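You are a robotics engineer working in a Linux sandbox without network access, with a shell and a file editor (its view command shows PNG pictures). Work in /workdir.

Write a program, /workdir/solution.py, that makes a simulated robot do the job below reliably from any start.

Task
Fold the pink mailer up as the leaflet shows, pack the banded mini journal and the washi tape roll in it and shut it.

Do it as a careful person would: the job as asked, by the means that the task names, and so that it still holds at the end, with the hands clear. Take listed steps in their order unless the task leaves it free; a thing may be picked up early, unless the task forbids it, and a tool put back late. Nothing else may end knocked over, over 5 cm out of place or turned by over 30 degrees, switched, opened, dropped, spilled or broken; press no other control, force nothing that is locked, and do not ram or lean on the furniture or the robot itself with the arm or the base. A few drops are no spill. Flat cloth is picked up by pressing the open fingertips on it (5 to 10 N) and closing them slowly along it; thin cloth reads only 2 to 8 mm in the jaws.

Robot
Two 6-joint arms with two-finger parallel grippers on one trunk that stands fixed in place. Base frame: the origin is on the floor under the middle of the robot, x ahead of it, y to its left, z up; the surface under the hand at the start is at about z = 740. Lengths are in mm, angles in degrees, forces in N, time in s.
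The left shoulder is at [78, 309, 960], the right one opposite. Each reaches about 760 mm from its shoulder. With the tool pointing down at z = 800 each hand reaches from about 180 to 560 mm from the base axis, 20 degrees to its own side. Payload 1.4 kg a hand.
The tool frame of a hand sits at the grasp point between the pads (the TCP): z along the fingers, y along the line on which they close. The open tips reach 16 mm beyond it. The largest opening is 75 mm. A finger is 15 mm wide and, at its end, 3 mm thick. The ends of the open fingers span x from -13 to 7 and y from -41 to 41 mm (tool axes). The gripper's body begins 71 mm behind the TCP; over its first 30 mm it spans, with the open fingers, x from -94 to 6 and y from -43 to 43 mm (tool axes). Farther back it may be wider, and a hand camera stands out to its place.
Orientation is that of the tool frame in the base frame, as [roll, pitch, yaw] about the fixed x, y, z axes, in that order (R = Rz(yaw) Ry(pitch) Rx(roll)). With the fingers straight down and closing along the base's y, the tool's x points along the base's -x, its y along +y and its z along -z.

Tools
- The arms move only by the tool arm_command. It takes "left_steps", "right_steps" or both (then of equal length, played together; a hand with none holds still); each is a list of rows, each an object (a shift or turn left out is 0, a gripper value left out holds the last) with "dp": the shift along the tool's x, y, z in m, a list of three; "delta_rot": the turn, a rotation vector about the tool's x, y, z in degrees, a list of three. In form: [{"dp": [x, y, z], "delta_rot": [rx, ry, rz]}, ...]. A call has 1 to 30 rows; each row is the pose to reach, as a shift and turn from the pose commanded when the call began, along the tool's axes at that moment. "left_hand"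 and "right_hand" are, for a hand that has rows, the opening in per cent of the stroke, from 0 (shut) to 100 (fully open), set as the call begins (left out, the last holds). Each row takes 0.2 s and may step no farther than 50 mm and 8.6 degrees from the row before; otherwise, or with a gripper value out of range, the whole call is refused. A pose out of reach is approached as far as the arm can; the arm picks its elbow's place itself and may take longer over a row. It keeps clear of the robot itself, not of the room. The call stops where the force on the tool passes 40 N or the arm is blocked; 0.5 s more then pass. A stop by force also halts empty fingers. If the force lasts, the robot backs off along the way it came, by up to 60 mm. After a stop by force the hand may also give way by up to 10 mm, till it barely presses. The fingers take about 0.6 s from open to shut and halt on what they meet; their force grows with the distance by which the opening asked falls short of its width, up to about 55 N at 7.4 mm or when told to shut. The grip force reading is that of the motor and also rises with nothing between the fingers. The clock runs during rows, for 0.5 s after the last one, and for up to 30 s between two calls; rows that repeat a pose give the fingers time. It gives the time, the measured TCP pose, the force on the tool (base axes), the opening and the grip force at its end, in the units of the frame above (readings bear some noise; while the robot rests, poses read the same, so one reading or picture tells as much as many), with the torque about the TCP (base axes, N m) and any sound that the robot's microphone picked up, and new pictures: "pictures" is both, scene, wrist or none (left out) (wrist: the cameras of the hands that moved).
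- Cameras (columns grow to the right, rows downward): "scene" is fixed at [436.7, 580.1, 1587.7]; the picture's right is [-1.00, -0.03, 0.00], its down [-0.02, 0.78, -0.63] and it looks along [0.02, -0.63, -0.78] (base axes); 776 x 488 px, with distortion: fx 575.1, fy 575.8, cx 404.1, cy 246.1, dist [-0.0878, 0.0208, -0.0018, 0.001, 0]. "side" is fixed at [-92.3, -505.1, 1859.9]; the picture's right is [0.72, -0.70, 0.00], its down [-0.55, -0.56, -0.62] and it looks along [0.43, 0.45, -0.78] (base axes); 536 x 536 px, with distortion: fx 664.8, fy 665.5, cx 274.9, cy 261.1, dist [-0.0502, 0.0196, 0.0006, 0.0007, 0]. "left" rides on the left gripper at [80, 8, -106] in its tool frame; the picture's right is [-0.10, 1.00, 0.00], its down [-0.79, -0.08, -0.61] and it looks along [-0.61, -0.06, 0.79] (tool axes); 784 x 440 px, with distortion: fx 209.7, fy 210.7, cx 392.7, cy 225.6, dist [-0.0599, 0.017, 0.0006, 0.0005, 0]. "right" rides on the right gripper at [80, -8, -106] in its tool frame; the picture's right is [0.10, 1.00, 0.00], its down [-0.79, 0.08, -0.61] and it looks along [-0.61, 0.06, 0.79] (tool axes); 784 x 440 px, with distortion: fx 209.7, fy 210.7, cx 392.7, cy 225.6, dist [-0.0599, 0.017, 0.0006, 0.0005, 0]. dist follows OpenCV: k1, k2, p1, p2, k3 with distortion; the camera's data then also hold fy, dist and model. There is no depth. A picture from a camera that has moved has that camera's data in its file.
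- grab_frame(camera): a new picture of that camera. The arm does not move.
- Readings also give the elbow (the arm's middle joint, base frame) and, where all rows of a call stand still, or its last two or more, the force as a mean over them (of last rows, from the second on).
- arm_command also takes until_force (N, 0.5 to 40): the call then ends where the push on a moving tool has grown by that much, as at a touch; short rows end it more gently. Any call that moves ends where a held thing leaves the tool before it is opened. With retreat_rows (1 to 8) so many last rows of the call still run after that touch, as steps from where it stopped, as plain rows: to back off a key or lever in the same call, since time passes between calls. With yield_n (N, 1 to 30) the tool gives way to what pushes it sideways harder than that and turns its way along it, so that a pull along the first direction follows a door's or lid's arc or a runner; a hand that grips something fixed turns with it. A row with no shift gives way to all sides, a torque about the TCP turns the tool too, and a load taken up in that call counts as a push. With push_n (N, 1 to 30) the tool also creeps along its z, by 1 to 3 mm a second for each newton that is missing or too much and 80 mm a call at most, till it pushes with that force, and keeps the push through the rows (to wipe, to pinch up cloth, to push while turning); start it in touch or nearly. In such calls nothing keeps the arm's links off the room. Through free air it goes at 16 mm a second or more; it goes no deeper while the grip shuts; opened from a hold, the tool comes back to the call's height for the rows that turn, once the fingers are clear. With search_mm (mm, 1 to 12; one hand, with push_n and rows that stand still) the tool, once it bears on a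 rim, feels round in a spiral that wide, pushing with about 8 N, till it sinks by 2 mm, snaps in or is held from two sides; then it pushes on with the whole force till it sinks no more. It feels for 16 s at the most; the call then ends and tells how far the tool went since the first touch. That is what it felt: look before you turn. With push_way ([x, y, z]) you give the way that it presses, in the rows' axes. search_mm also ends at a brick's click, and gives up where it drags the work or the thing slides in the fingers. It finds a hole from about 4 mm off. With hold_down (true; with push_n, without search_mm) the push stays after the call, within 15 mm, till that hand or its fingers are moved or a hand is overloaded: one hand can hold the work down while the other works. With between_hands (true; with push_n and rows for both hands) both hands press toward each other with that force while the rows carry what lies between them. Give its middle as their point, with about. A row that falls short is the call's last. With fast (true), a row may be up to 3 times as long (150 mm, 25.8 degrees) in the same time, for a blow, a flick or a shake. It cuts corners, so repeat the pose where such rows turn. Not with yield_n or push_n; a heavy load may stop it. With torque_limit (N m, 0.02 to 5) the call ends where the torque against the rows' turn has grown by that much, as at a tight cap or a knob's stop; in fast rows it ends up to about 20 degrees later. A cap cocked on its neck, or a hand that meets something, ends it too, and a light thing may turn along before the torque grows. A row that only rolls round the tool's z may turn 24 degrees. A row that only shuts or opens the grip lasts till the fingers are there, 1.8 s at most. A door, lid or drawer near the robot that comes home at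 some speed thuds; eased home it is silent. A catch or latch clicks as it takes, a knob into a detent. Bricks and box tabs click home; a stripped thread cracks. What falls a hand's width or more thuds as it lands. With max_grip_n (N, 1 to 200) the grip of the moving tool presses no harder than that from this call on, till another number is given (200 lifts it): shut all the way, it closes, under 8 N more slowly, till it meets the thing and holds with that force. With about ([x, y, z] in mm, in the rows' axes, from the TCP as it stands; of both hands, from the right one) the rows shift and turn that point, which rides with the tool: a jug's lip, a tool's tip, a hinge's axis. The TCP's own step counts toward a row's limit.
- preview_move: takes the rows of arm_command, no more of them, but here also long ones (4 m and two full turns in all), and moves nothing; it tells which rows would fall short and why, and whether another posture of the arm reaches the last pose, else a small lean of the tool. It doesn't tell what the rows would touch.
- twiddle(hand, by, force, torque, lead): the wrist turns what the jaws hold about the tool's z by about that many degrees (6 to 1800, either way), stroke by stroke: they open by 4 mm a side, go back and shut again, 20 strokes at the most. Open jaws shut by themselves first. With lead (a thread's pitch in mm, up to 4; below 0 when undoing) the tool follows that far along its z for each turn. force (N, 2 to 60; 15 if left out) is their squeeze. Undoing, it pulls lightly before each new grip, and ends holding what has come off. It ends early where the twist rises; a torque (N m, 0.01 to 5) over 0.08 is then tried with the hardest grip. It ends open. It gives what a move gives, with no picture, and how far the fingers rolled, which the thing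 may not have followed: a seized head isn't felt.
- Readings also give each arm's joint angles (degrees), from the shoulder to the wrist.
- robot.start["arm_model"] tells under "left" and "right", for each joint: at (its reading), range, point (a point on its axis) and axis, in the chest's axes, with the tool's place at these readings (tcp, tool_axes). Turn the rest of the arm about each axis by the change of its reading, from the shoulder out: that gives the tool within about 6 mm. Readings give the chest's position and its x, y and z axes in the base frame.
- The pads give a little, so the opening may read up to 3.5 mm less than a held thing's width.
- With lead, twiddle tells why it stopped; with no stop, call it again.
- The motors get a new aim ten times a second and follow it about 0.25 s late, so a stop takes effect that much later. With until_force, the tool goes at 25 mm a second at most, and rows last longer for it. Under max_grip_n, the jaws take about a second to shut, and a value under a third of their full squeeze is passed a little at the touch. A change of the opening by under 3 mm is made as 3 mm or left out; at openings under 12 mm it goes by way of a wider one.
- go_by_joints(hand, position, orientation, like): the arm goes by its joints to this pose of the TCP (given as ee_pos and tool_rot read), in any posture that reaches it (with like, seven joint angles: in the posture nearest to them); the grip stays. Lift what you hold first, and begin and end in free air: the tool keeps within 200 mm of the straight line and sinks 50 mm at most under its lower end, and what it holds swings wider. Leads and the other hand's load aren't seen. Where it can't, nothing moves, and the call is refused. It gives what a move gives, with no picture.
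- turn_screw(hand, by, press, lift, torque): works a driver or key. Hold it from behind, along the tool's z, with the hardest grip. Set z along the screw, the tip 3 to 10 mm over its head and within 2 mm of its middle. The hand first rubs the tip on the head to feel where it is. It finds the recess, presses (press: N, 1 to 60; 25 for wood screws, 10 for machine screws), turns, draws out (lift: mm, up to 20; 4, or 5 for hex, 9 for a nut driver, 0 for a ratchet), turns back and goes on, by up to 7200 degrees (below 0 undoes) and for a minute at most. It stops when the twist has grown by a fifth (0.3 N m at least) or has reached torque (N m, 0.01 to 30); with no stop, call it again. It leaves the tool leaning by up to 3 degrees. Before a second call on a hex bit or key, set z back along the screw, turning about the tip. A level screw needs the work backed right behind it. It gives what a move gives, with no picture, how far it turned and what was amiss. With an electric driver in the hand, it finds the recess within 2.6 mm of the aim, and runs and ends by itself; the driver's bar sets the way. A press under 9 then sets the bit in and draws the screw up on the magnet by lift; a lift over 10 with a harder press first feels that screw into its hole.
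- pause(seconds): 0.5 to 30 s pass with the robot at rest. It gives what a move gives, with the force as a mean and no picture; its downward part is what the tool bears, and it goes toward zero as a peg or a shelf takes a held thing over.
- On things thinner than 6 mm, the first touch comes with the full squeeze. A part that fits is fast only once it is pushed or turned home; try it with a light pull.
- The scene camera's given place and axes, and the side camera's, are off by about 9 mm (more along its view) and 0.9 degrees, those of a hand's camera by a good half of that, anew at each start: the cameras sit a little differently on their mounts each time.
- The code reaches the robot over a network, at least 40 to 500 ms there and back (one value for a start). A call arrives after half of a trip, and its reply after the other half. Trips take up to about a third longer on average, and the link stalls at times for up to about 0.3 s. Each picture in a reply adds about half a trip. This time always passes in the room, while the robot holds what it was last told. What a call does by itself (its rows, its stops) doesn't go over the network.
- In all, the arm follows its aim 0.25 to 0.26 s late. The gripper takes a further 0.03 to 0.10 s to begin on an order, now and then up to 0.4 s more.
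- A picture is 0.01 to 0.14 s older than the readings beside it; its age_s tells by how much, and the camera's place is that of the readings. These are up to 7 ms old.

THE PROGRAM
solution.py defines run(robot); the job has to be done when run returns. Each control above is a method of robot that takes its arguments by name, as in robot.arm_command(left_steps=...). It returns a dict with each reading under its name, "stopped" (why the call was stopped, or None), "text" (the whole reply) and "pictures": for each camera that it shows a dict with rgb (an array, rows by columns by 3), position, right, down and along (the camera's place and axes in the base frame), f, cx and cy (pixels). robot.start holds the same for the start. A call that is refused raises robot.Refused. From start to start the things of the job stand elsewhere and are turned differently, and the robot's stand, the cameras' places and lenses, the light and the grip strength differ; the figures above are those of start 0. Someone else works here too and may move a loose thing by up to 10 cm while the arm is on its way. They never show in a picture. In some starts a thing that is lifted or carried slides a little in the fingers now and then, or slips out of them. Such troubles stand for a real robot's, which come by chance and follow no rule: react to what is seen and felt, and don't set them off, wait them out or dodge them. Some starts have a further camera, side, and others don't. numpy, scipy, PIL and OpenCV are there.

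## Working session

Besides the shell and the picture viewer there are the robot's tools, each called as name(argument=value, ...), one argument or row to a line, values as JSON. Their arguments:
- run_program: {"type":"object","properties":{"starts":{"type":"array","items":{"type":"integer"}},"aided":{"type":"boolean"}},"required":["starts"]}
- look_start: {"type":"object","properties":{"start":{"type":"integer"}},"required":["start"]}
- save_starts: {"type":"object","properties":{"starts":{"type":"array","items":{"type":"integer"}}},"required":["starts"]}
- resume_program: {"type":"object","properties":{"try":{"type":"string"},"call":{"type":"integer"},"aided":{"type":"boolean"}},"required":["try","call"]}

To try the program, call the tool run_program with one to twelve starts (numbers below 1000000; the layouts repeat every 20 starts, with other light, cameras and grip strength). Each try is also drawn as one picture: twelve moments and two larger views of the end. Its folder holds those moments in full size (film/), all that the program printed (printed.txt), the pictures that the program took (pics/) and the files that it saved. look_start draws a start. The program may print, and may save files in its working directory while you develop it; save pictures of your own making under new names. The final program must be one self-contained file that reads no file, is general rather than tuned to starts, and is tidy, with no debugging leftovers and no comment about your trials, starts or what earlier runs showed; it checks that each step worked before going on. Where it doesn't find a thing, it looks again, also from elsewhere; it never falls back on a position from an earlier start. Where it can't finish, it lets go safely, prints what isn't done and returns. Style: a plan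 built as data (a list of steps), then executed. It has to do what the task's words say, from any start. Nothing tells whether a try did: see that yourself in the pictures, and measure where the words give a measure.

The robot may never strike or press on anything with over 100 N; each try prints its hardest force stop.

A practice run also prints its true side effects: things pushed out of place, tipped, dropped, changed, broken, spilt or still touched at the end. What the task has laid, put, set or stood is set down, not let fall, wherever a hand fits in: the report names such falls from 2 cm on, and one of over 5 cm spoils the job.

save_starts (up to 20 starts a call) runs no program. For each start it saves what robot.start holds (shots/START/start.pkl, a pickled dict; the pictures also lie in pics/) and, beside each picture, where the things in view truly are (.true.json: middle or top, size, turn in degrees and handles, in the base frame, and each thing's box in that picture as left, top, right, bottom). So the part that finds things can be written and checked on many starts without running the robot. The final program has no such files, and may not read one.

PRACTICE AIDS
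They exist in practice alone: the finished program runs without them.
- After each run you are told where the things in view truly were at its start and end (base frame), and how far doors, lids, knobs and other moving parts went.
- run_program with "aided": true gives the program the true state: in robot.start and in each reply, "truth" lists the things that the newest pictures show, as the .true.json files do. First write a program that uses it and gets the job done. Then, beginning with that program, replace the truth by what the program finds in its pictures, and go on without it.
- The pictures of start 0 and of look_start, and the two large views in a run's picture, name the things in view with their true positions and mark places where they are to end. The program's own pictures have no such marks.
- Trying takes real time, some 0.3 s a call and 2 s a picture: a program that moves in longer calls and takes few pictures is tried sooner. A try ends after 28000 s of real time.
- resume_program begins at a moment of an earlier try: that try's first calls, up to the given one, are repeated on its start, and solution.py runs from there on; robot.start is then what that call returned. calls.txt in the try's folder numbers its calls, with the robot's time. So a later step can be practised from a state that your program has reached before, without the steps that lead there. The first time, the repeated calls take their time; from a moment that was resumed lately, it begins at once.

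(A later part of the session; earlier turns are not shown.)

```bash
cd /workdir; cat src/c_vision.py src/c2_eyes.py
```

```text
# ---------------------------------------------------------------- seeing the mailer

NAMES = list(PANELS)
FACE = 1.5
GRID = np.array([100, 60])
PINK, BRIGHT, BLUE = range(3)
TONES = np.float32([[0.6, -1, 0.4], [1 / 3, 1 / 3, 1 / 3], [-1, 0, 1]]).T


def panel_masks():
    masks = np.zeros((len(NAMES), 170, 201), np.uint8)
    for mask, name in zip(masks, NAMES):
        cv2.fillPoly(mask, [np.round((CORNERS[name][:, :2] + GRID) * 16).astype(np.int32)], 1, shift=4)
    return masks > 0


def rim_samples(step=5.0):
    """Points along each panel's outline: panel, place, outward direction, and the crease that lies there or -1."""
    flat, rows = Mailer(np.eye(4)).panels(), []
    for k, name in enumerate(NAMES):
        outline = CORNERS[name][:, :2]
        sense = np.sign(cv2.contourArea(outline.astype(np.float32), True))
        kin = [(other, other) for other in CREASES if PANELS[other][0] == name] + [(PANELS[name][0], name)] * (k > 0)
        for a, b in zip(outline, np.roll(outline, -1, 0)):
            length = np.linalg.norm(b - a)
            out = sense * np.array([b[1] - a[1], a[0] - b[0], 0]) / length
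            for share in (np.arange(int(length / step) - 1) + 1) / max(1, int(length / step)):
                point, fold = np.r_[a + (b - a) * share, 0], -1
                for other, owner in kin:
                    beyond = apply(inv(flat[other]) @ flat[name], point + 0.5 * out)[:2]
                    if cv2.pointPolygonTest(CORNERS[other][:, :2].astype(np.float32), tuple(map(float, beyond)), False) > 0:
                        fold = NAMES.index(owner)
                rows.append((k, point, out, fold))
    return [np.array(column) for column in zip(*rows)]


def lineage():
    """[panel, crease] is True where the panel turns with that crease."""
    table = np.eye(len(NAMES), dtype=bool)
    for k, name in enumerate(NAMES[1:], 1):
        table[k] |= table[NAMES.index(PANELS[name][0])]
    return table[:, 1:]


MASKS, CARRIED = panel_masks(), lineage()
RIM_PANEL, RIM_POINT, RIM_OUT, RIM_FOLD = rim_samples()
SPLITS = np.cumsum([len(CORNERS[name]) for name in NAMES])[:-1]


def unit(v):
    return v / np.linalg.norm(v, axis=-1, keepdims=True)


def given_pose(picture):
    T = shift(*picture['position'])
    T[:3, :3] = Rotation.from_matrix(np.array([picture[axis] for axis in ('right', 'down', 'along')]).T).as_matrix()
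    return T


class View:
    """A picture, where it was taken from and how surely (a covariance), and the balls of the robot that hide things.
    Its tones are counted from white, those of the bare table."""

    def __init__(self, picture, pose, doubt, balls, white=None):
        self.picture, self.pose, self.doubt, self.balls = picture, pose, doubt, balls
        logs = cv2.GaussianBlur(np.log(picture['rgb'].astype(np.float32) + 8), (0, 0), 0.7)
        self.tones, self.size = logs @ TONES, np.array(logs.shape[1::-1])
        self.white = self.table_tones() if white is None else white
        self.tones -= self.white

    def table_tones(self):
        table = np.mgrid[250:500:12, -350:450:12, TABLE:TABLE + 1].reshape(3, -1).T
        table = self.sample(self.project(table[self.shows(table)])[None])[0] if self.shows(table).sum() > 60 else self.tones[::8, ::8].reshape(-1, 3)
        table = table[table[:, BRIGHT] > np.percentile(table[:, BRIGHT], 80) - 0.5]
        return np.median(table[table[:, PINK] < np.percentile(table[:, PINK], 15) + 0.08], 0)

    def project(self, points):
        local = (points - self.pose[:3, 3]) @ self.pose[:3, :3]
        x, y = np.moveaxis(local[..., :2] / np.maximum(local[..., 2:], 1), -1, 0)
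        (k1, k2, p1, p2, k3), r, p = self.picture['dist'], np.minimum(x * x + y * y, 7), self.picture
        grow = 1 + r * (k1 + r * (k2 + r * k3))
        return np.stack([p['f'] * (x * grow + 2 * p1 * x * y + p2 * (r + 2 * x * x)) + p['cx'],
                         p['fy'] * (y * grow + p1 * (r + 2 * y * y) + 2 * p2 * x * y) + p['cy']], -1)

    def sample(self, pixels):
        return cv2.remap(self.tones, pixels.astype(np.float32), None, cv2.INTER_LINEAR, borderMode=cv2.BORDER_REPLICATE)

    def shows(self, points):
        """Which points lie in the picture and are not behind the robot."""
        pixels, rays, middles = self.project(points), points - self.pose[:3, 3], self.balls[:, :3] - self.pose[:3, 3]
        along = unit(rays) @ middles.T
        near = np.sum(middles ** 2, 1) - along ** 2 < self.balls[:, 3] ** 2
        blocked = near & (along > 0) & (along < np.linalg.norm(rays, axis=1)[:, None] + 15)
        return (pixels > 5).all(1) & (pixels < self.size - 6).all(1) & (rays @ self.pose[:3, 2] > 25) & ~blocked.any(1)

    def cast(self, frames, points):
        """How far before each point [panel, point] the line of sight meets a panel; -inf where it doesn't."""
        origin = np.einsum('kji,kj->ki', frames[:, :3, :3], self.pose[:3, 3] - frames[:, :3, 3])[:, None]
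        rays = points - self.pose[:3, 3]
        local = rays @ frames[:, :3, :3]
        share = (FACE * np.sign(origin[..., 2]) - origin[..., 2]) / (local[..., 2] + 1e-9)
        cell = np.clip(origin[..., :2] + local[..., :2] * share[..., None] + GRID + 0.5, 0, [200, 169]).astype(int)
        met = MASKS[np.arange(len(frames))[:, None], cell[..., 1], cell[..., 0]] & (share > 0)
        return np.where(met, (1 - share) * np.linalg.norm(rays, axis=1), -np.inf)

    def edges(self, box):
        """The edges that the mailer should show: rim samples, their places, pixels and normals, and which are its outline."""
        frames = frames_of(box)
        R, origin = frames[RIM_PANEL, :3, :3], frames[RIM_PANEL, :3, 3]
        side = np.sign(np.sum((self.pose[:3, 3] - origin) * R[..., 2], 1))
        bend = np.array([0] + [box.angles[name] for name in CREASES] + [0])[RIM_FOLD] * side
        local = RIM_POINT - RIM_OUT * FACE * np.tan(np.radians(np.clip(bend, 0, 130) / 2))[:, None]
        points = origin + np.einsum('nij,nj->ni', R, local) + R[..., 2] * (FACE * side)[:, None]
        sight = points - self.pose[:3, 3]
        facing = -side * np.sum(unit(sight) * R[..., 2], 1)
        index = np.flatnonzero((facing > 0.15) & ((RIM_FOLD < 0) | (np.abs(bend) > 25)))
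        index = index[self.shows(points[index])]
        points, sight, R = points[index], sight[index], R[index]
        out = np.einsum('nij,nj->ni', R, RIM_OUT[index])
        along = np.cross(out, R[..., 2])
        across = unit(np.cross(along, sight))
        across *= np.sign(np.sum(across * out, 1))[:, None] * np.linalg.norm(sight, axis=1)[:, None] / self.picture['f']
        inside, outside = (self.cast(frames, points + across * k) for k in (-2, 3))
        own = RIM_PANEL[index], np.arange(len(index))
        hidden = inside.max(0) > inside[own] + 0.5
        outside[own] = -np.inf
        behind = outside.argmax(0)
        backed = np.isfinite(outside.max(0))
        level = np.abs(np.sum(frames[behind, :3, 2] * R[..., 2], 1)) > 0.93
        covered = (outside.max(0) > 4) & (RIM_FOLD[index] < 0)
        keep = ~hidden & ~covered & ~(backed & level & (outside.max(0) > -12))
        pixels = self.project(points)
        normals = unit(self.project(points + along) - pixels) @ [[0, 1], [-1, 0]]
        normals *= np.sign(np.sum(normals * (self.project(points + across) - pixels), 1))[:, None]
        return index[keep], points[keep], pixels[keep], normals[keep], ~backed[keep]

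    def match(self, pixels, normals, outline, reach):
        """Search across each edge for the picture's own: how far out it lies, and how clear it is."""
        if not len(pixels):
            return np.zeros(0), np.zeros(0)
        steps = np.arange(-reach - 2.5, reach + 2.6, 0.5)
        across = pixels[:, None] + steps[:, None] * normals[:, None]
        aside = (normals @ [[0, 1.5], [-1.5, 0]])[:, None]
        tones = sum(self.sample(across + k * aside) for k in (-1, 0, 1)) / 3
        fall, offsets = tones[:, 2:-8] - tones[:, 8:-2], steps[5:-5]
        pink = pinkness(tones[:, :-10])
        clear = np.where(outline[:, None], fall[..., PINK] / 0.2, (np.abs(fall[..., BRIGHT]) + fall[..., PINK]) / 0.3) * pink
        rows, best = np.arange(len(pixels)), np.argmax(np.tanh(clear) * (1 - 0.5 * (offsets / reach) ** 2), 1)
        for _ in range(3):
            best = np.clip(best + np.argmax([clear[rows, np.clip(best + k, 0, len(offsets) - 1)] for k in (-1, 0, 1)], 0) - 1, 1, len(offsets) - 2)
        a, b, c = (clear[rows, best + k] for k in (-1, 0, 1))
        peak = offsets[best] + np.clip(0.25 * (a - c) / np.minimum(a - 2 * b + c, -1e-6), -0.5, 0.5)
        return peak, np.clip((b - 0.25) / 0.4, 0, 1)

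    @cached_property
    def votes(self):
        """At half size: 1 where the picture is pink, -1 where it isn't, 0 behind the robot."""
        votes = 2 * pinkness(self.tones[::2, ::2]) - 1
        rays = self.balls[:, :3] - self.pose[:3, 3]
        ahead = unit(rays) @ self.pose[:3, 2] > 0.35
        across = unit(np.cross(rays, self.pose[:3, 2] + 1e-6))
        ways = np.array([across * cos(a) + np.cross(unit(rays), across) * sin(a) for a in range(0, 360, 40)])
        for rim in self.project(self.balls[:, :3] + ways * self.balls[:, 3:]).transpose(1, 0, 2)[ahead]:
            cv2.fillConvexPoly(votes, np.int32(np.clip(rim / 2, -3000, 3000)), 0)
        return votes

    def overlap(self, corners):
        """How much more pink than other colours the panels with these corners cover, in pixels."""
        mask, pixels = np.zeros(self.votes.shape, np.uint8), np.int32(np.clip(self.project(corners), -4000, 4000) * 4)
        for outline in np.split(pixels, SPLITS):
            cv2.fillPoly(mask, [outline], 1, shift=3)
        return 4 * cv2.mean(self.votes, mask)[0] * cv2.countNonZero(mask)

    def support(self, box):
        """How many points of the mailer's outline should be seen, and how many of them are."""
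        _, _, pixels, normals, outline = self.edges(box)
        offsets, clear = self.match(pixels[outline], normals[outline], outline[outline], 4)
        return np.array([outline.sum(), np.sum((clear > 0.3) & (np.abs(offsets) < 2))])


def ramp(values, none, full):
    return np.clip((values - none) / (full - none), 0, 1)


def pinkness(tones):
    return ramp(tones[..., PINK], 0.06, 0.18)


def rosy(tones):
    return ramp(tones[..., PINK], 0.02, 0.13) * ramp(tones[..., BLUE], 0.1, -0.05)


def tinted(tones):
    return ramp(tones[..., PINK], 0.02, 0.1)


def table_top(tones):
    return np.maximum(pinkness(tones), ramp(tones[..., BRIGHT], -0.9, -0.6) * ramp(tones[..., BLUE], -0.45, -0.25))


def sky_blue(tones):
    return ramp(tones[..., BLUE], 0.15, 0.3) * ramp(tones[..., PINK], 0.06, 0.02) * ramp(tones[..., BRIGHT], -1.2, -0.9)


def navy(tones):
    return ramp(tones[..., BRIGHT], -0.35, -0.65) * ramp(np.abs(tones[..., PINK] - 0.11), 0.1, 0.06) * ramp(tones[..., BLUE], -0.1, 0.05)


def evidence(views, likeness, grid, screen=None):
    """How the views vote on a colour at a grid of points. What lies in line with the mailer screen is passed over."""
    votes, points = 0, grid.reshape(-1, 3)
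    for view in views:
        shown = view.shows(points)
        if screen is not None:
            shown &= np.isinf(view.cast(frames_of(screen), points).max(0))
        votes = votes + (2 * likeness(view.sample(view.project(grid))) - 1) * shown.reshape(grid.shape[:2])
    return votes


def scan(views, likeness, parts, middle, span, cell, yaws, screen=None):
    """Search the table round middle for a thing. Its parts are (sign, dots): dots that have its colour, or that lack it.
    Gives how well the views, each adding up to 1, bear out the weakest part at the best place, and that place."""
    dots = np.vstack([part for _, part in parts])
    rim, count = int(np.hypot(*dots[:, :2].T).max() / cell) + 1, int(span / cell)
    steps = np.arange(-count - rim, count + rim + 1) * cell
    grid = np.stack(np.meshgrid(middle[0] + steps, middle[1] + steps, [TABLE], indexing='ij'), -1)[:, :, 0]
    maps = {height: evidence(views, likeness, grid + (0, 0, height), screen) for height in set(dots[:, 2])}

    def agreement(part, yaw):
        cells = np.round(apply(rot(z=yaw), part)[:, :2] / cell).astype(int) + rim
        return sum(maps[height][i:i + 2 * count + 1, k:k + 2 * count + 1] for (i, k), height in zip(cells, part[:, 2])) / len(part)

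    found = []
    for yaw in yaws:
        scores = np.array([sign * agreement(part, yaw) for sign, part in parts])
        score = (2 * scores.min(0) + scores.mean(0)) / 3
        i, k = np.unravel_index(score.argmax(), score.shape)
        found.append((score[i, k], (*grid[i + rim, k + rim, :2], yaw)))
    return max(found)


def ring(radius, x=0, y=0):
    return np.array([(x + radius * cos(a), y + radius * sin(a), 0) for a in np.linspace(0, 360, 4 + int(radius), endpoint=False)])


def line(*corners):
    return np.array([(*p, 0) for a, b in zip(corners, corners[1:]) for p in np.linspace(a, b, 10)])


def oblong(x, y):
    return line((-x, -y), (x, -y), (x, y), (-x, y), (-x, -y))


class Pattern:
    """How a thing's top looks, and how finely it has to be sought."""

    def __init__(self, likeness, parts, yaws, cell):
        self.likeness, self.parts, self.yaws, self.cell = likeness, parts, yaws, cell

    def seek(self, views, height, middle, span, screen=None):
        """How clearly the views show it at this height, and its frame on the table."""
        parts = [(sign, part + (0, 0, height)) for sign, part in self.parts]
        _, place = scan(views, self.likeness, parts, middle, span, self.cell, self.yaws, screen)
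        score, place = scan(views, self.likeness, parts, place, 3 * self.cell, 0.4 * self.cell, place[2] + np.arange(-6, 7, 1.5), screen)
        return score, on_table(*place)


def on_leaflet(xs, ys):
    return np.array([(x, y * cos(LEAFLET_SLOPE), y * sin(LEAFLET_SLOPE)) for x in xs for y in ys])


LEAFLET_SLOPE = 59
PATTERNS = {
    'leaflet': Pattern(tinted, [(1, on_leaflet((-172, -135, -98, -38, 0, 38, 87, 183), (36, 62))), (1, on_leaflet((-150, -120, -15, 15, 120, 150), (135,))),
                                (-1, on_leaflet((-195, -75, -60, 62, 205), (36, 62, 135))), (-1, on_leaflet(range(-180, 181, 30), (4, 94)))], range(0, 360, 4), 8),
    'board': Pattern(navy, [(1, oblong(46, 86)), (1, oblong(41, 80)), (-1, oblong(55, 95))], range(0, 180, 5), 4),
    'tape': Pattern(sky_blue, [(1, ring(18.3)), (-1, ring(9)), (-1, ring(27))], [0], 2),
    'journal': Pattern(rosy, [(1, line((18.3, -33), (18.3, 33))), (1, ring(6, 2, 4.5)), (-1, line((-20, -30), (-20, 30))),
                                  (-1, line((-15, 24), (11, 24), (11, 33))), (-1, line((-15, -18), (11, -18), (11, -33)))], range(0, 360, 8), 2.5)}


def flat_doubt(distance, angle):
    """The doubt of a mailer that lies on the table and whose creases are known."""
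    return np.r_[distance, distance, 1e-3, 1e-3, 1e-3, angle, [1e-3] * len(CREASES)]


def find(box, views):
    """The mailer, folded as it is, wherever it stands on the table."""
    dots = Mailer(np.eye(4), box.angles).dots()[::9]
    dots[:, 2] = np.round(dots[:, 2] / 30) * 30
    return box.placed(*scan(views, pinkness, [(1, dots)], (350, 130), 300, 8, range(-180, 180, 5))[1])


def frames_of(box):
    frames = box.panels()
    return np.array([frames[name] for name in NAMES])


def fit(box, views, doubt, reaches=(16, 8, 4, 3)):
    """Move the mailer, its creases and the cameras onto the edges in the pictures.
    doubt is how far the mailer's six freedoms and its creases may be off. Gives the mailer and the covariance."""
    count = len(doubt)
    prior = inv(block_diag(np.diag(np.square(doubt)), *[view.doubt for view in views]))
    x, given, starts = np.zeros(len(prior)), box, [view.pose for view in views]
    for reach in reaches:
        seen = []
        for view in views:
            index, points, pixels, normals, outline = view.edges(box)
            offsets, clear = view.match(pixels, normals, outline, reach)
            frames = frames_of(box)[RIM_PANEL[index]]
            local = np.einsum('nji,nj->ni', frames[:, :3, :3], points - frames[:, :3, 3])
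            seen.append((RIM_PANEL[index], local, pixels + offsets[:, None] * normals, normals, clear * np.where(outline, 1, 0.35)))
        for scale in np.array([0.6, 0.35, 0.2]) * reach + 0.3:
            frames, A, b = frames_of(box), prior.copy(), -prior @ x
            for k, (view, (panel, local, found, normals, weight)) in enumerate(zip(views, seen)):
                points = np.einsum('nij,nj->ni', frames[panel, :3, :3], local) + frames[panel, :3, 3]
                pixels = view.project(points)
                miss = np.sum((found - pixels) * normals, 1)
                pull = np.sum((view.project(points + 0.1 * np.eye(3)[:, None]) - pixels) * normals, 2).T * 10
                J = np.zeros((len(miss), len(x)))
                J[:, :6] = np.c_[pull, np.radians(np.cross(points - box.frame[:3, 3], pull))]
                levers = np.cross(points[:, None] - frames[1:, :3, 3], pull[:, None])
                J[:, 6:count] = np.radians(np.sum(levers * frames[1:, :3, 0], 2)) * CARRIED[panel]
                J[:, count + 6 * k:][:, :6] = -np.c_[pull, np.radians(np.cross(points - view.pose[:3, 3], pull))]
                weight = weight / (1 + (miss / scale) ** 2) ** 2 / max(2.0, reach / 2) ** 2
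                A += J.T @ (J * weight[:, None])
                b += J.T @ (weight * miss)
            x = x + np.linalg.solve(A, b)
            box = Mailer(nudged(given.frame, x[:6]), {name: given.angles[name] + d for name, d in zip(CREASES, x[6:])})
            for view, start, step in zip(views, starts, x[count:].reshape(-1, 6)):
                view.pose = nudged(start, step)
    return box, inv(A)


def support(box, views):
    """The share of the mailer's outline that the views bear out."""
    expected, seen = sum(view.support(box) for view in views)
    return seen / max(expected, 30)


def coverage(box, views):
    """A function that tells how well variants of the mailer cover the pink in the views, in square mm."""
    sizes = [np.linalg.norm(box.dots() - view.pose[:3, 3], axis=1).min() / view.picture['f'] for view in views]

    def covered(variant):
        corners = variant.corners()
        return sum(view.overlap(corners) * size ** 2 for view, size in zip(views, sizes))
    return covered


def climb(box, views, variants):
    """Go from variant to variant of the mailer for as long as it then covers the pink markedly better."""
    covered = coverage(box, views)
    for _ in range(20):
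        other = max(variants(box), key=covered)
        if covered(other) < covered(box) + MARKED:
            break
        box = other
    return box


MARKED = 500
FLAP_STATES = [(0, 0, 0), (0, 50, 10), (25, 45, 10), (50, 50, 10), (60, 60, 40), (75, 70, 70), (90, 93, 86)]


def refolded(box):
    for name, change in product(CREASES, (-80, -40, -15, 15, 40, 80)):
        if -20 < box.angles[name] + change < 125:
            yield box.folded({name: box.angles[name] + change})
    for side, angles in product(HANDS, FLAP_STATES):
        yield box.folded(dict(zip((side + ' outer', side + ' top', side + ' inner'), angles)))


def displaced(box):
    for step, size in product(np.diag([1, 1, 0.5]), (-40, -12, 12, 40)):
        yield box.placed(*place_of(box.frame) + size * step)


def follow(box, before, views, grip=None):
    """The mailer in the views, where it is expected as box and was last seen as before; grip is the pose of a hand that has it."""
    starts = [view.pose for view in views]

    def fitted(guess, *others):
        for view, start in zip(views, starts):
            view.pose = start
        creases = [min(14, 5 + max(abs(guess.angles[name] - other.angles[name]) for other in others) / 3) for name in CREASES]
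        return fit(guess, views, np.r_[(8, 8, 2, 0.7, 0.7, 3) if grip is None else (8, 8, 8, 5, 5, 5), creases])[0]

    def slipped(box):
        for angle in (-15, -5, 5, 15):
            yield Mailer(grip @ rot(y=angle) @ inv(grip) @ box.frame, box.angles)

    box = climb(box.placed(*place_of(box.frame)), views, displaced) if grip is None else climb(box, views, slipped)
    found = fitted(box, before)
    if grip is None and support(found, views) < 0.5:
        found = max(found, fitted(climb(find(box, views), views, displaced), before), key=coverage(box, views))
    other = climb(found, views, refolded)
    return found if other is found else fitted(other, before, found)


# ---------------------------------------------------------------- the cameras

ARM_DOUBT = np.array([12, 6, 6, 0.7, 1, 0.7, 1, 1, 1, 3, 1.5, 2.5, 4, 4, 6, 0.5, 0.5, 0.5])
TRUNK = np.array([(x, y, 860, 50) for x in (0, 60, 125) for y in range(-360, 361, 45)] + [(0, 0, z, 45) for z in range(900, 1500, 50)])


def spread(distance, angle):
    return np.diag(np.square([distance] * 3 + [angle] * 3))


class Eyes:
    """Takes pictures, and learns from pictures of the flat mailer where the cameras and the arms truly are."""

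    def __init__(self, rig):
        self.rig = rig
        self.given = {name: given_pose(picture) for name, picture in rig.reply['pictures'].items()}
        for hand in HANDS:
            self.given[hand] = inv(rig[hand].reading) @ self.given[hand]
        self.reset()

    def reset(self):
        self.fixed = {name: pose for name, pose in self.given.items() if name not in HANDS}
        self.sightings, self.whites, self.calibrated = [], {}, False

    def doubt(self, name, trusted):
        if not self.calibrated:
            return spread(10, 3) if name in HANDS else spread(8, 0.7)
        return spread(0.6, 0.2) if name == trusted else spread(2, 0.4) if name in HANDS else spread(1.5, 0.08)

    def robot_balls(self):
        balls = [TRUNK]
        for hand, arm in self.rig.arms.items():
            q = inverse(hand, arm.pose)[0]
            base, _, elbow = forward(hand, q)[1][:3]
            balls += [arm_shape(hand, q, arm.width), np.c_[np.linspace(base, elbow, 8), [48] * 8]]
        return np.vstack(balls)

    def place(self, name, q, push=np.zeros(6)):
        return self.rig[name].place(q, push) @ self.rig[name].mount @ self.given[name]

    def view(self, name, trusted=None, picture=None):
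        picture = picture or self.rig.robot.grab_frame(camera=name)['pictures'][name]
        pose = self.place(name, self.rig[name].q, self.rig[name].push) if name in HANDS else self.fixed[name]
        balls = self.robot_balls()
        balls = balls[np.linalg.norm(balls[:, :3] - pose[:3, 3], axis=1) > balls[:, 3] + 25]
        white = np.median(self.whites[name], 0) if self.calibrated else None
        view = View(picture, pose, self.doubt(name, trusted), balls + (0, 0, 0, 6), white)
        if not self.calibrated:
            self.whites.setdefault(name, []).append(view.white)
        return view

    def views(self, names=None, trusted=None):
        return [self.view(name, trusted) for name in names or self.given]

    def sight(self, name, view, box):
        """Note where a camera is, seen from the flat mailer. False if its picture doesn't show that well."""
        _, doubt = fit(box, [view], flat_doubt(1e-3, 1e-3), (20, 12, 8, 4, 3))
        expected, seen = view.support(box)
        if seen < max(60, 0.75 * expected):
            return False
        weights = np.linalg.cholesky(inv(doubt[-6:, -6:] + spread(0.4, 0.1))).T
        self.sightings.append((name, self.rig[name].q if name in HANDS else None, inv(box.frame) @ view.pose, weights))
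        return True

    def calibrate(self, box):
        """Explain all sightings by the errors of the arms and the place of the mailer, which is given back."""
        def misses(x):
            for k, hand in enumerate(HANDS):
                self.rig[hand].calibrate(x[3 + 18 * k:][:18] * ARM_DOUBT)
            frame, rows = on_table(*x[:3]), [x[3:]]
            for name, q, pose, weights in self.sightings:
                if name in HANDS:
                    rows.append(weights @ gap(self.place(name, q), frame @ pose))
                else:
                    rows.append(gap(self.given[name], frame @ pose) / np.repeat([8, 0.7], 3))
            return np.concatenate(rows)

        x = np.concatenate([place_of(box.frame)] + [self.rig[hand].errors / ARM_DOUBT for hand in HANDS])
        miss, step, trust = misses(x), 0, 1
        J = np.array([misses(x + 0.01 * way) - miss for way in np.eye(len(x))]).T * 100
        for _ in range(10):
            step = -np.linalg.solve(J.T * trust @ J, J.T * trust @ miss)
            trust = 1 / np.hypot(1, (miss + J @ step) / 2)
        x = x + step
        self.miss = misses(x)[36:]  #dev
        misses(x)
        self.fixed.update({name: on_table(*x[:3]) @ pose for name, _, pose, _ in self.sightings if name not in HANDS})
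        for arm in self.rig.arms.values():
            arm.aim = arm.pose
        return Mailer(on_table(*x[:3]))
```

```bash
cd /workdir; cat src/c3_push.py src/d1_bench.py src/e_plan.py src/dev.py
```

```text
# ---------------------------------------------------------------- pushing the flat mailer about

EDGES = [(210, 27, 0), (210, -27, 0), (180, -47.3, -90), (180, 47.3, 90), (133, 75, 0), (133, -75, 0), (60, -109, -90),
         (126.5, 170, 0), (102, 193.5, 71), (73, 226, 0), (40, 261, 90)]
BALANCE, GYRATION = np.array([0, 52, 0]), 128
STRIDE, CELL = 20, 10
OUTLINE = np.array([apply(frames_of(Mailer(np.eye(4)))[k], p) for k, p in zip(RIM_PANEL[RIM_FOLD < 0][::3], RIM_POINT[RIM_FOLD < 0][::3])])


def push_table():
    """For each way of pushing an edge: where the fingertip bears, its way, and the motions of the mailer, stride by stride."""
    rows = []
    for (x, y, facing), s, slant in product(EDGES, (-1, 1), (-18, 0, 18)):
        out = np.array([s * cos(facing), sin(facing), 0])
        point, way = (s * x, y, 0) + 4 * out, apply(rot(z=slant), -out)
        turn = np.cross(point - BALANCE, way) / GYRATION ** 2
        speed = way + np.cross(turn, point - BALANCE)
        twist = np.zeros((4, 4))
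        twist[0, 1], twist[1, 0], twist[:3, 3] = -turn[2], turn[2], way - np.cross(turn, BALANCE)
        rows.append((point, unit(speed), [expm(twist * k * STRIDE / np.linalg.norm(speed)) for k in range(11)]))
    return [np.array(column) for column in zip(*rows)]


PUSH_POINT, PUSH_WAY, PUSH_MOTION = push_table()
PUSH_TURNS = [(hand, rot(z=-90) @ leaning(hand, heading, lean, spin))
              for hand, heading, lean, spin in product(HANDS, (0, 45, 90, 135, 180), (12, 30), (-90, -45, 0, 45))]


class Pusher:
    """Plans pushes that bring the flat mailer to a place of enough merit without its touching anything."""

    def __init__(self, views, room, merit):
        self.room, self.merit = room, merit
        grid = np.mgrid[100:700:CELL, -300:650:CELL, TABLE:TABLE + 1][..., 0].transpose(1, 2, 0).astype(float)
        self.corner = grid[0, 0, :2]
        free = cv2.erode(np.uint8((evidence(views, table_top, grid) > 0) & (room(grid) > 15)), np.ones((3, 3)))
        self.ease = []
        for hand, turn in PUSH_TURNS:
            poses = np.tile(tip_at((0, 0, 0), turn), (*grid.shape[:2], 1, 1))
            poses[..., :3, 3] += grid
            points, radii = bulk(poses)
            self.ease.append(free * np.minimum(leeways(hand, poses), (room(points) - radii).min(-1) / 3))
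        self.ease = np.array(self.ease)

    def clear(self, frames):
        return self.room(np.einsum('...ij,nj->...ni', frames[..., :3, :3], OUTLINE) + frames[..., None, :3, 3]).min(-1)

    def worth(self, frames):
        return np.minimum(self.merit(frames), 3 + self.clear(frames))

    def pushes(self, frame):
        """The pushes that can be made: (frame afterwards, its merit, the risk, (way of pushing, strides, turn of the hand))."""
        frames = frame @ PUSH_MOTION
        tips = np.einsum('pkij,pj->pki', frames[..., :2, :3], PUSH_POINT) + frames[..., :2, 3]
        tips[:, 0] -= 12 * PUSH_WAY @ frame[:2, :3].T
        cells = np.clip(np.round((tips - self.corner) / CELL).astype(int), 0, np.array(self.ease.shape[1:]) - 1)
        ease = np.minimum.accumulate(self.ease[:, cells[..., 0], cells[..., 1]], -1)
        room = self.clear(frames)
        spare = np.minimum.accumulate(room - np.minimum(room[0, 0] - 4, 3 + 0.7 * np.arange(11)), -1)
        way, strides = np.nonzero((ease.max(0) > 6) & (spare > 0) & (np.arange(11) > 0))
        merits = self.worth(frames[way, strides]) if len(way) else []
        return [(frames[p, k], merit, k / 10 + 12 / ease[:, p, k].max(), (p, k, ease[:, p, k].argmax())) for p, k, merit in zip(way, strides, merits)]

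    def first_push(self, frame, wanted, middle):
        """The worth that a few pushes attain, up to the wanted one, and the first of them; the search favours places near middle."""
        fringe, best = [(frame, 0, None)], (-np.inf, -np.inf, None)
        for _ in range(4):
            found = [(after, worth, spent + risk, first or push) for place, spent, first in fringe for after, worth, risk, push in self.pushes(place)]
            best = max([best] + [(min(worth, wanted + 8) - spent, worth, first) for _, worth, spent, first in found], key=lambda row: row[0])
            if best[1] >= wanted:
                break
            spots = {tuple(np.round(place_of(after) / (25, 25, 10))): (after, spent, first) for after, _, spent, first in sorted(found, key=lambda row: -row[2])}
            fringe = sorted(spots.values(), key=lambda row: np.linalg.norm((place_of(row[0]) - middle) * (1, 0.6, 2)))[:60]
        return min(best[1], wanted), best[2]


# ---------------------------------------------------------------- looking and getting about

TRAIL = 100
FIXTURES = {'board': (shift(), np.array([[-50, -90, -50], [50, 90, 20]])),
            'leaflet': (rot(x=LEAFLET_SLOPE), np.array([[-210, -5, -120], [210, 300, 0]]))}


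def back_off(T, distance):
    return T @ shift(z=-distance)


def down(force):
    return np.array([0, 0, -force])


def require(condition, complaint):
    if not condition:
        raise Trouble(complaint)


class Bench:
    """The robot, and what it knows of the table before it."""

    def __init__(self, robot):
        self.rig = Rig(robot)
        self.eyes = Eyes(self.rig)
        self.box = self.seen = Mailer(np.eye(4))
        self.fixtures, self.grips, self.pins = {}, {}, set()

    def level(self):
        return on_table(*place_of(self.box.frame))

    def room(self, points, names=FIXTURES):
        """How far points are from the order board with its items, and from the leaflet."""
        room = np.full(np.shape(points)[:-1], 500.0)
        for name in set(names) & set(self.fixtures):
            room = np.minimum(room, off_block(apply(inv(self.fixtures[name] @ FIXTURES[name][0]), points), FIXTURES[name][1]))
        return room

    def reach(self, hand, pose, width=None):
        card = cKDTree(self.box.dots())
        self.rig.travel({hand: pose}, lambda points: np.minimum(card.query(points)[0], self.room(points)), width)

    def approach(self, hand, pose, width=None):
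        """Reach a pose that depends on the mailer and look from there, till the mailer is where it was thought to be."""
        for _ in range(3):
            aimed = pose()
            self.reach(hand, aimed, width)
            self.look(hand)
            if np.linalg.norm(gap(aimed, pose())) < 20:
                return
        raise Trouble('the mailer does not stay in place')

    def go(self, hand, *waypoints, **options):
        return self.rig.move({hand: list(waypoints)}, **options)

    def park(self, hand, distance=190):
        """Wait beside the mailer, with the camera on it."""
        y = np.clip(self.box.frame[1, 3] - SIDE[hand] * distance, -330, 470)
        self.reach(hand, tip_at((np.interp(y, (380, 470), (355, 300)), y, TABLE + 150), rot(x=10 * SIDE[hand]) @ DOWN))

    def look(self, hand=None):
        """See how the mailer stands and is folded; the camera of the hand that is to work on it counts most."""
        views = self.eyes.views(trusted=hand)
        self.box = self.seen = follow(self.box, self.seen, views, next((self.rig[hand].pose for hand in self.grips), None))
        self.grips = {hand: (name, inv(self.box.panel(name)) @ self.rig[hand].pose) for hand, (name, _) in self.grips.items()}

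    def spot(self, seek):
        """The frame of a thing that seek(views) finds to the right of the mailer, if need be from several places."""
        for x, y in ((300, -230), (380, -150), (370, -330), (250, -330), (430, -220)):
            self.reach('right', tip_at((x, y, TABLE + 150), DOWN), STROKE)
            self.go('right', self.rig['right'].aim)
            score, frame = seek(self.eyes.views())
            print('  spot', round(score, 2), place_of(frame))  #dev
            if score > 0.7:
                return frame
        raise Trouble('it is not to be seen')

    def stand(self, box, x, y, *stance):
        """The mailer at a stance, or as much to the left of it as keeps it off the order board."""
        for aside in range(0, 31, 5):
            placed = box.placed(x, y + aside, *stance)
            if self.room(placed.dots(), ['board']).min() > 8:
                break
        return placed

    def lookouts(self, hand, count=8):
        """Unlike poses from which a hand's camera sees most of the flat mailer, in a short round."""
        chance, rim, middle, poses = np.random.default_rng(0), self.box.corners(), 100 - 100 * SIDE[hand], []
        for _ in range(3000):
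            point = chance.uniform((280, middle - 160, TABLE + 60), (440, middle + 160, TABLE + 150))
            T = tip_at(point, rot(z=-90) @ leaning(hand, *chance.uniform((0, 0, -130), (120, 55, 60))))
            x, y, z = apply(inv(T @ self.eyes.given[hand]), rim).T
            seen = (np.abs(x) < 1.8 * z) & (np.abs(y) < z) & ((np.abs(x) > 0.55 * z) | (y < 0))
            if seen.mean() > 0.6:
                balls = apply(T, hand_shape(STROKE)[:, :3])
                if balls[:, 2].min() > TABLE + 55 and self.room(balls, ['leaflet']).min() > 60 and leeway(hand, [T]) > 9:
                    poses.append(T)
        require(len(poses) >= count, 'the %s hand cannot get a view of the mailer' % hand)
        q, chosen = np.vstack([self.rig[hand].q, inverse(hand, np.array(poses))[0]]), [0]
        apart = np.linalg.norm(q[:, None] - q, axis=2)
        for _ in range(count):
            chosen.append(apart[chosen].min(0).argmax())
        for k in range(count):
            chosen[k + 1:] = sorted(chosen[k + 1:], key=apart[chosen[k]].__getitem__)
        return [poses[k - 1] for k in chosen[1:]]

    def survey(self):
        """Find the flat mailer and the leaflet, and calibrate the arms and cameras on the mailer."""
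        eyes = self.eyes
        eyes.reset()
        views = eyes.views()
        self.box = fit(find(self.box, views), views, flat_doubt(15, 5), (24, 16, 8, 4))[0]
        require(sum(eyes.sight(name, view, self.box) for name, view in zip(eyes.given, views)) >= 2, 'the flat mailer is not to be seen')
        score, frame = PATTERNS['leaflet'].seek(views, 0, (620, 150), 240, self.box)
        if score > 0.5:
            self.fixtures['leaflet'] = frame
        for hand in HANDS[::-1]:
            self.box = eyes.calibrate(self.box)
            self.park(OTHER[hand], 400)
            for pose in self.lookouts(hand):
                self.reach(hand, pose, STROKE)
                self.go(hand, pose)
                if eyes.sight(hand, eyes.view(hand), self.box):
                    self.box = eyes.calibrate(self.box)
                    print('  sight', hand, len(eyes.sightings), np.abs(eyes.miss).max().round(1))  #dev
                else:  #dev
                    print('  NO sight', hand)  #dev
            require(sum(name == hand for name, *_ in eyes.sightings) >= 5, 'the %s camera saw too little of the mailer' % hand)
        self.park('left', 400)
        self.fixtures['board'] = self.spot(lambda views: PATTERNS['board'].seek(views, 4, (400, -150), 260, self.box))
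        views = eyes.views(eyes.fixed)
        require(support(self.box, views) > 0.7, 'the mailer was moved while it was being measured')
        self.seen, eyes.calibrated = self.box, True
        score, frame = PATTERNS['leaflet'].seek(views, 0, (620, 150), 240, self.box)
        print('  leaflet', round(score, 2), place_of(frame), place_of(self.fixtures.get('leaflet', frame)))  #dev
        if score > 0.5:
            self.fixtures['leaflet'] = frame


# ---------------------------------------------------------------- the plan
# A step's hold is how one hand keeps the mailer meanwhile; hold and action are a method of Job with its arguments.

Step = namedtuple('Step', 'title hold action')

BY_FLAP = Job.take_flap, 'left'
BY_LID = Job.steady_back, 'left', 378, 200, -88
LEFT_ON_FLOOR = Job.pin_floor, 'left', -30, -21
RIGHT_ON_FLOOR = Job.pin_floor, 'right', 25, -15, 60

PLAN = [
    Step('survey', None, (Job.survey,)),
    Step('line', None, (Job.line_up,)),
    Step('scoop1', (Job.pin_floor, 'right', *SCOOP_PIN), (Job.crease_flap, 'left')),
    Step('back', BY_FLAP, (Job.twist_wall, 'back')),
    Step('front', BY_FLAP, (Job.twist_wall, 'front')),
    Step('rbe', LEFT_ON_FLOOR, (Job.poke_ear, 'right', 'back')),
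    Step('rfe', LEFT_ON_FLOOR, (Job.poke_ear, 'right', 'front')),
    Step('scoop2', LEFT_ON_FLOOR, (Job.prepare_wall, 'right', True)),
    Step('stand', LEFT_ON_FLOOR, (Job.stand_wall, 'right')),
    Step('roll', BY_LID, (Job.roll_right_wall,)),
    Step('move', BY_LID, (Job.move_by_lid, 400, 92, -87)),
    Step('lbe', RIGHT_ON_FLOOR, (Job.poke_ear, 'left', 'back')),
    Step('lfe', RIGHT_ON_FLOOR, (Job.poke_ear, 'left', 'front')),
    Step('lift', RIGHT_ON_FLOOR, (Job.prepare_wall, 'left', False)),
    Step('stand2', RIGHT_ON_FLOOR, (Job.stand_wall, 'left')),
    Step('roll2', (Job.pin_wall, 'right', -12, 85, 35, 35), (Job.roll_wall, 'left')),
    Step('pack1', None, (Job.pack, 'tape')),
    Step('pack2', None, (Job.pack, 'journal')),
    Step('wing1', (Job.pin_contents, 'right', 80, 41, 29), (Job.fold_wing, 'left')),
    Step('wing2', (Job.pin_contents, 'left', 68, 30, 31), (Job.fold_wing, 'right')),
    Step('bend', (Job.pin_wall, 'left', -5, 54, 48, -59), (Job.bend_tuck, 'right')),
    Step('shut', (Job.pin_wall, 'left', -5, 54, 48, -59), (Job.shut_lid, 'right')),
    Step('end', None, (Job.wait_clear,)),
]


def change_hold(job, old, new):
    if old:
        job.release(old[1])
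    for hand in HANDS:
        if hand not in job.grips and not (new and hand == new[1]):
            job.park(hand)
    if new:
        if old and old[1] == new[1]:
            job.look()
        new[0](job, *new[1:])


# ---------------------------------------------------------------- development only
import pickle, os, sys, time, builtins, traceback
np.set_printoptions(precision=1, suppress=True, linewidth=200)
def print(*a):
    with open('log.txt','a') as f: builtins.print(*a,file=f)
def things(r):
    t=r.get('truth')
    if isinstance(t,dict): t=t.get('things',t)
    return {x['name']:x for x in t or []}
def tname(n):
    return 'pink mailer '+{'front':'front wall','back':'back wall','lid':'lid','flap':'tuck flap'}.get(n,n.replace('wing','lid wing').replace('outer','outer wall').replace('inner','inner wall').replace('top','wall top'))
def short(n): return ''.join(w[0] for w in n.split()) if ' ' in n else n
def true_box(t,box):
    from scipy.optimize import least_squares
    known=[n for n in CREASES if tname(n) in t]; ang={n:t[tname(n)]['now'] if n in known else box.angles[n] for n in CREASES}
    free=[n for n in CREASES if n not in known]
    def make(x): return Mailer(nudged(box.frame,x[:6]),{**ang,**{n:ang[n]+v for n,v in zip(free,x[6:])}})
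    def res(x):
        M=make(x); P=M.panels(); r=[0.02*x]
        if 'pink mailer' in t: r.append(apply(M.frame,[0,0,1.5])-t['pink mailer']['centre']-[0,0,0.3])
        for n in known:
            c=t[tname(n)]; H=P[n]; p=np.array(c['pivot'])-H[:3,3]+[0,0,0.3]; ax=np.array(c['axis'])
            r+=[(p@H[:3,1:3])*0.7,60*np.cross(ax,H[:3,0])]
        return np.concatenate(r)
    return make(least_squares(res,np.zeros(6+len(free)),diff_step=None,x_scale=1,max_nfev=6).x),known
class Spy:
    def __init__(s,robot,n=0): s.r=robot; s.n=n; s.start=robot.start; s.Refused=robot.Refused; s.truth={}
    def __getattr__(s,k):
        def f(**a):
            r=getattr(s.r,k)(**a); s.n+=1
            if k=='grab_frame': s.truth.update(things(r))
            if r.get('stopped'): print(s.n,'STOP',r['stopped'][:70])
            for l in r['text'].split('\n'):
                if 'out of reach' in l or 'sound' in l or 'heard' in l: print(s.n,'!!',l[:150])
            return r
        return f
def pack_view(v): return dict(pic={**{k:x for k,x in v.picture.items() if k!='rgb'}},png=cv2.imencode('.png',v.picture['rgb'])[1],pose=v.pose.copy(),doubt=v.doubt,balls=v.balls,white=v.white)
PEEK=''; CHEAT=True
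class DevJob(Job):
    def __init__(s,robot,state=None):
        Job.__init__(s,Spy(robot)); s.gauge=np.eye(4); s.step=''; s.hold=None; s.cheats=0
        if state:
            d=pickle.load(open('/workdir/runs/%s/st_%d.pkl'%state,'rb')); s.rig.robot.n=state[1]
            for h in HANDS: s.rig[h].__dict__.update(d[h])
            s.box=s.seen=Mailer(d['frame'],d['angles']); s.__dict__.update(d['more']); s.eyes.__dict__.update(d['eyes'])
        raw=s.eyes.views
        def views(*a,**k):
            s.rig.robot.truth={}; V=raw(*a,**k); s.shots=[pack_view(v) for v in V]; return V
        s.eyes.views=views
    def mark(s,tag=''):
        n=s.rig.robot.n; d={h:s.rig[h].__dict__ for h in HANDS}
        d.update(frame=s.box.frame,angles=s.box.angles,more={k:v for k,v in s.__dict__.items() if k not in ('rig','box','seen','eyes','shots','hold')},eyes={k:v for k,v in s.eyes.__dict__.items() if k not in ('rig','views')})
        pickle.dump(d,open('st_%d.pkl'%n,'wb')); print('MARK',n,tag,'t=%.0f'%s.rig.reply['time'],s.box.stance().round().astype(int),' '.join('%s=%.0f'%(short(n),a) for n,a in s.box.angles.items() if abs(a)>2))
    def true(s):
        M,known=true_box(s.rig.robot.truth,Mailer(inv(s.gauge)@s.box.frame,s.box.angles)); return Mailer(s.gauge@M.frame,M.angles),known
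    def diff(s,M,known,all=None,least=2.5):
        o=['%s%s%.0f%s'%(short(n),'=' if n in known else '~',M.angles[n],'' if all else '(%.0f)'%s.box.angles[n]) for n in (all or CREASES) if all or abs(M.angles[n]-s.box.angles[n])>=least]
        d=gap(np.eye(4),inv(s.box.frame)@M.frame)
        if np.abs(d).max()>=1.5: o.append('off %s'%d.round().astype(int))
        return o,d
    def peek(s,tag='',hand=None,cam='scene',all=None):
        o=[]
        if PEEK=='all' or s.step in PEEK.split():
            s.rig.robot.truth={}
            for c in cam.split(): s.rig.robot.grab_frame(camera=c)
            o=s.diff(*s.true(),all)[0]
        for h in (hand or '').split():
            a=s.rig[h]; R=s.box.frame[:3,:3].T
            o.append('| err %s F %s w %.1f'%(R@(apply(a.pose,TIP)-apply(a.aim,TIP)),R@a.force,a.width))
        print(' ',s.rig.robot.n,tag,' '.join(o))
    def survey(s):
        Job.survey(s)
        if s.rig.robot.truth:
            s.gauge=np.eye(4); M=true_box(s.rig.robot.truth,s.box)[0]; M=true_box(s.rig.robot.truth,M)[0].placed(*place_of(M.frame)); s.gauge=s.box.frame@inv(M.frame); print('  gauge',place_of(s.box.frame)-place_of(M.frame),'miss',s.eyes.miss.std().round(2))
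    def look(s,hand=None):
        prior,before,grips=s.box,s.seen,dict(s.grips); Job.look(s,hand)
        if not s.rig.robot.truth: return
        M,known=s.true(); o,d=s.diff(M,known,least=4); n=s.rig.robot.n
        pickle.dump(dict(shots=s.shots,prior=(prior.frame,prior.angles),before=(before.frame,before.angles),true=(M.frame,M.angles),known=known,held=bool(grips),grip=next((s.rig[h].pose for h in grips),None),hand=hand,step=s.step),open('look_%04d.pkl'%n,'wb'))
        e={k:np.linalg.norm(M.corners_of(k)-s.box.corners_of(k),axis=1).max() for k in known+['floor']}; k=max(e,key=e.get); far=e['floor']>5
        print(' ',n,'look %.0f %s'%(e[k],short(k)),' '.join(o),'CHEAT'*bool(CHEAT and e[k]>7))
        if CHEAT and e[k]>7:
            s.cheats+=1; s.box=Mailer(M.frame if far else s.box.frame,M.angles)
            if not s.grips: s.box=s.box.placed(*place_of(s.box.frame))
            s.seen=s.box; s.grips={h:(k,inv(s.box.panel(k))@s.rig[h].pose) for h,(k,_) in s.grips.items()}
def play(robot,state=None,first=None,last=None):
    j=DevJob(robot,state); names=[p.title for p in PLAN]; t0=time.time()
    i0=names.index(first) if first else 0; i1=names.index(last)+1 if last else len(PLAN); hold=PLAN[i0-1].hold if i0 else None
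    try:
        for p in PLAN[i0:i1]:
            j.step=p.title
            if p.hold!=hold: change_hold(j,hold,p.hold); hold=p.hold
            getattr(j,p.action[0].__name__)(*p.action[1:]); j.look(); j.mark(p.title)
        builtins.print('done',j.cheats,'cheats %.0fs'%(time.time()-t0))
    except Exception as e:
        print(traceback.format_exc()[-600:]); builtins.print('FAILED',j.step,j.rig.robot.n,repr(e)[:80]); j.eyes.views()
```

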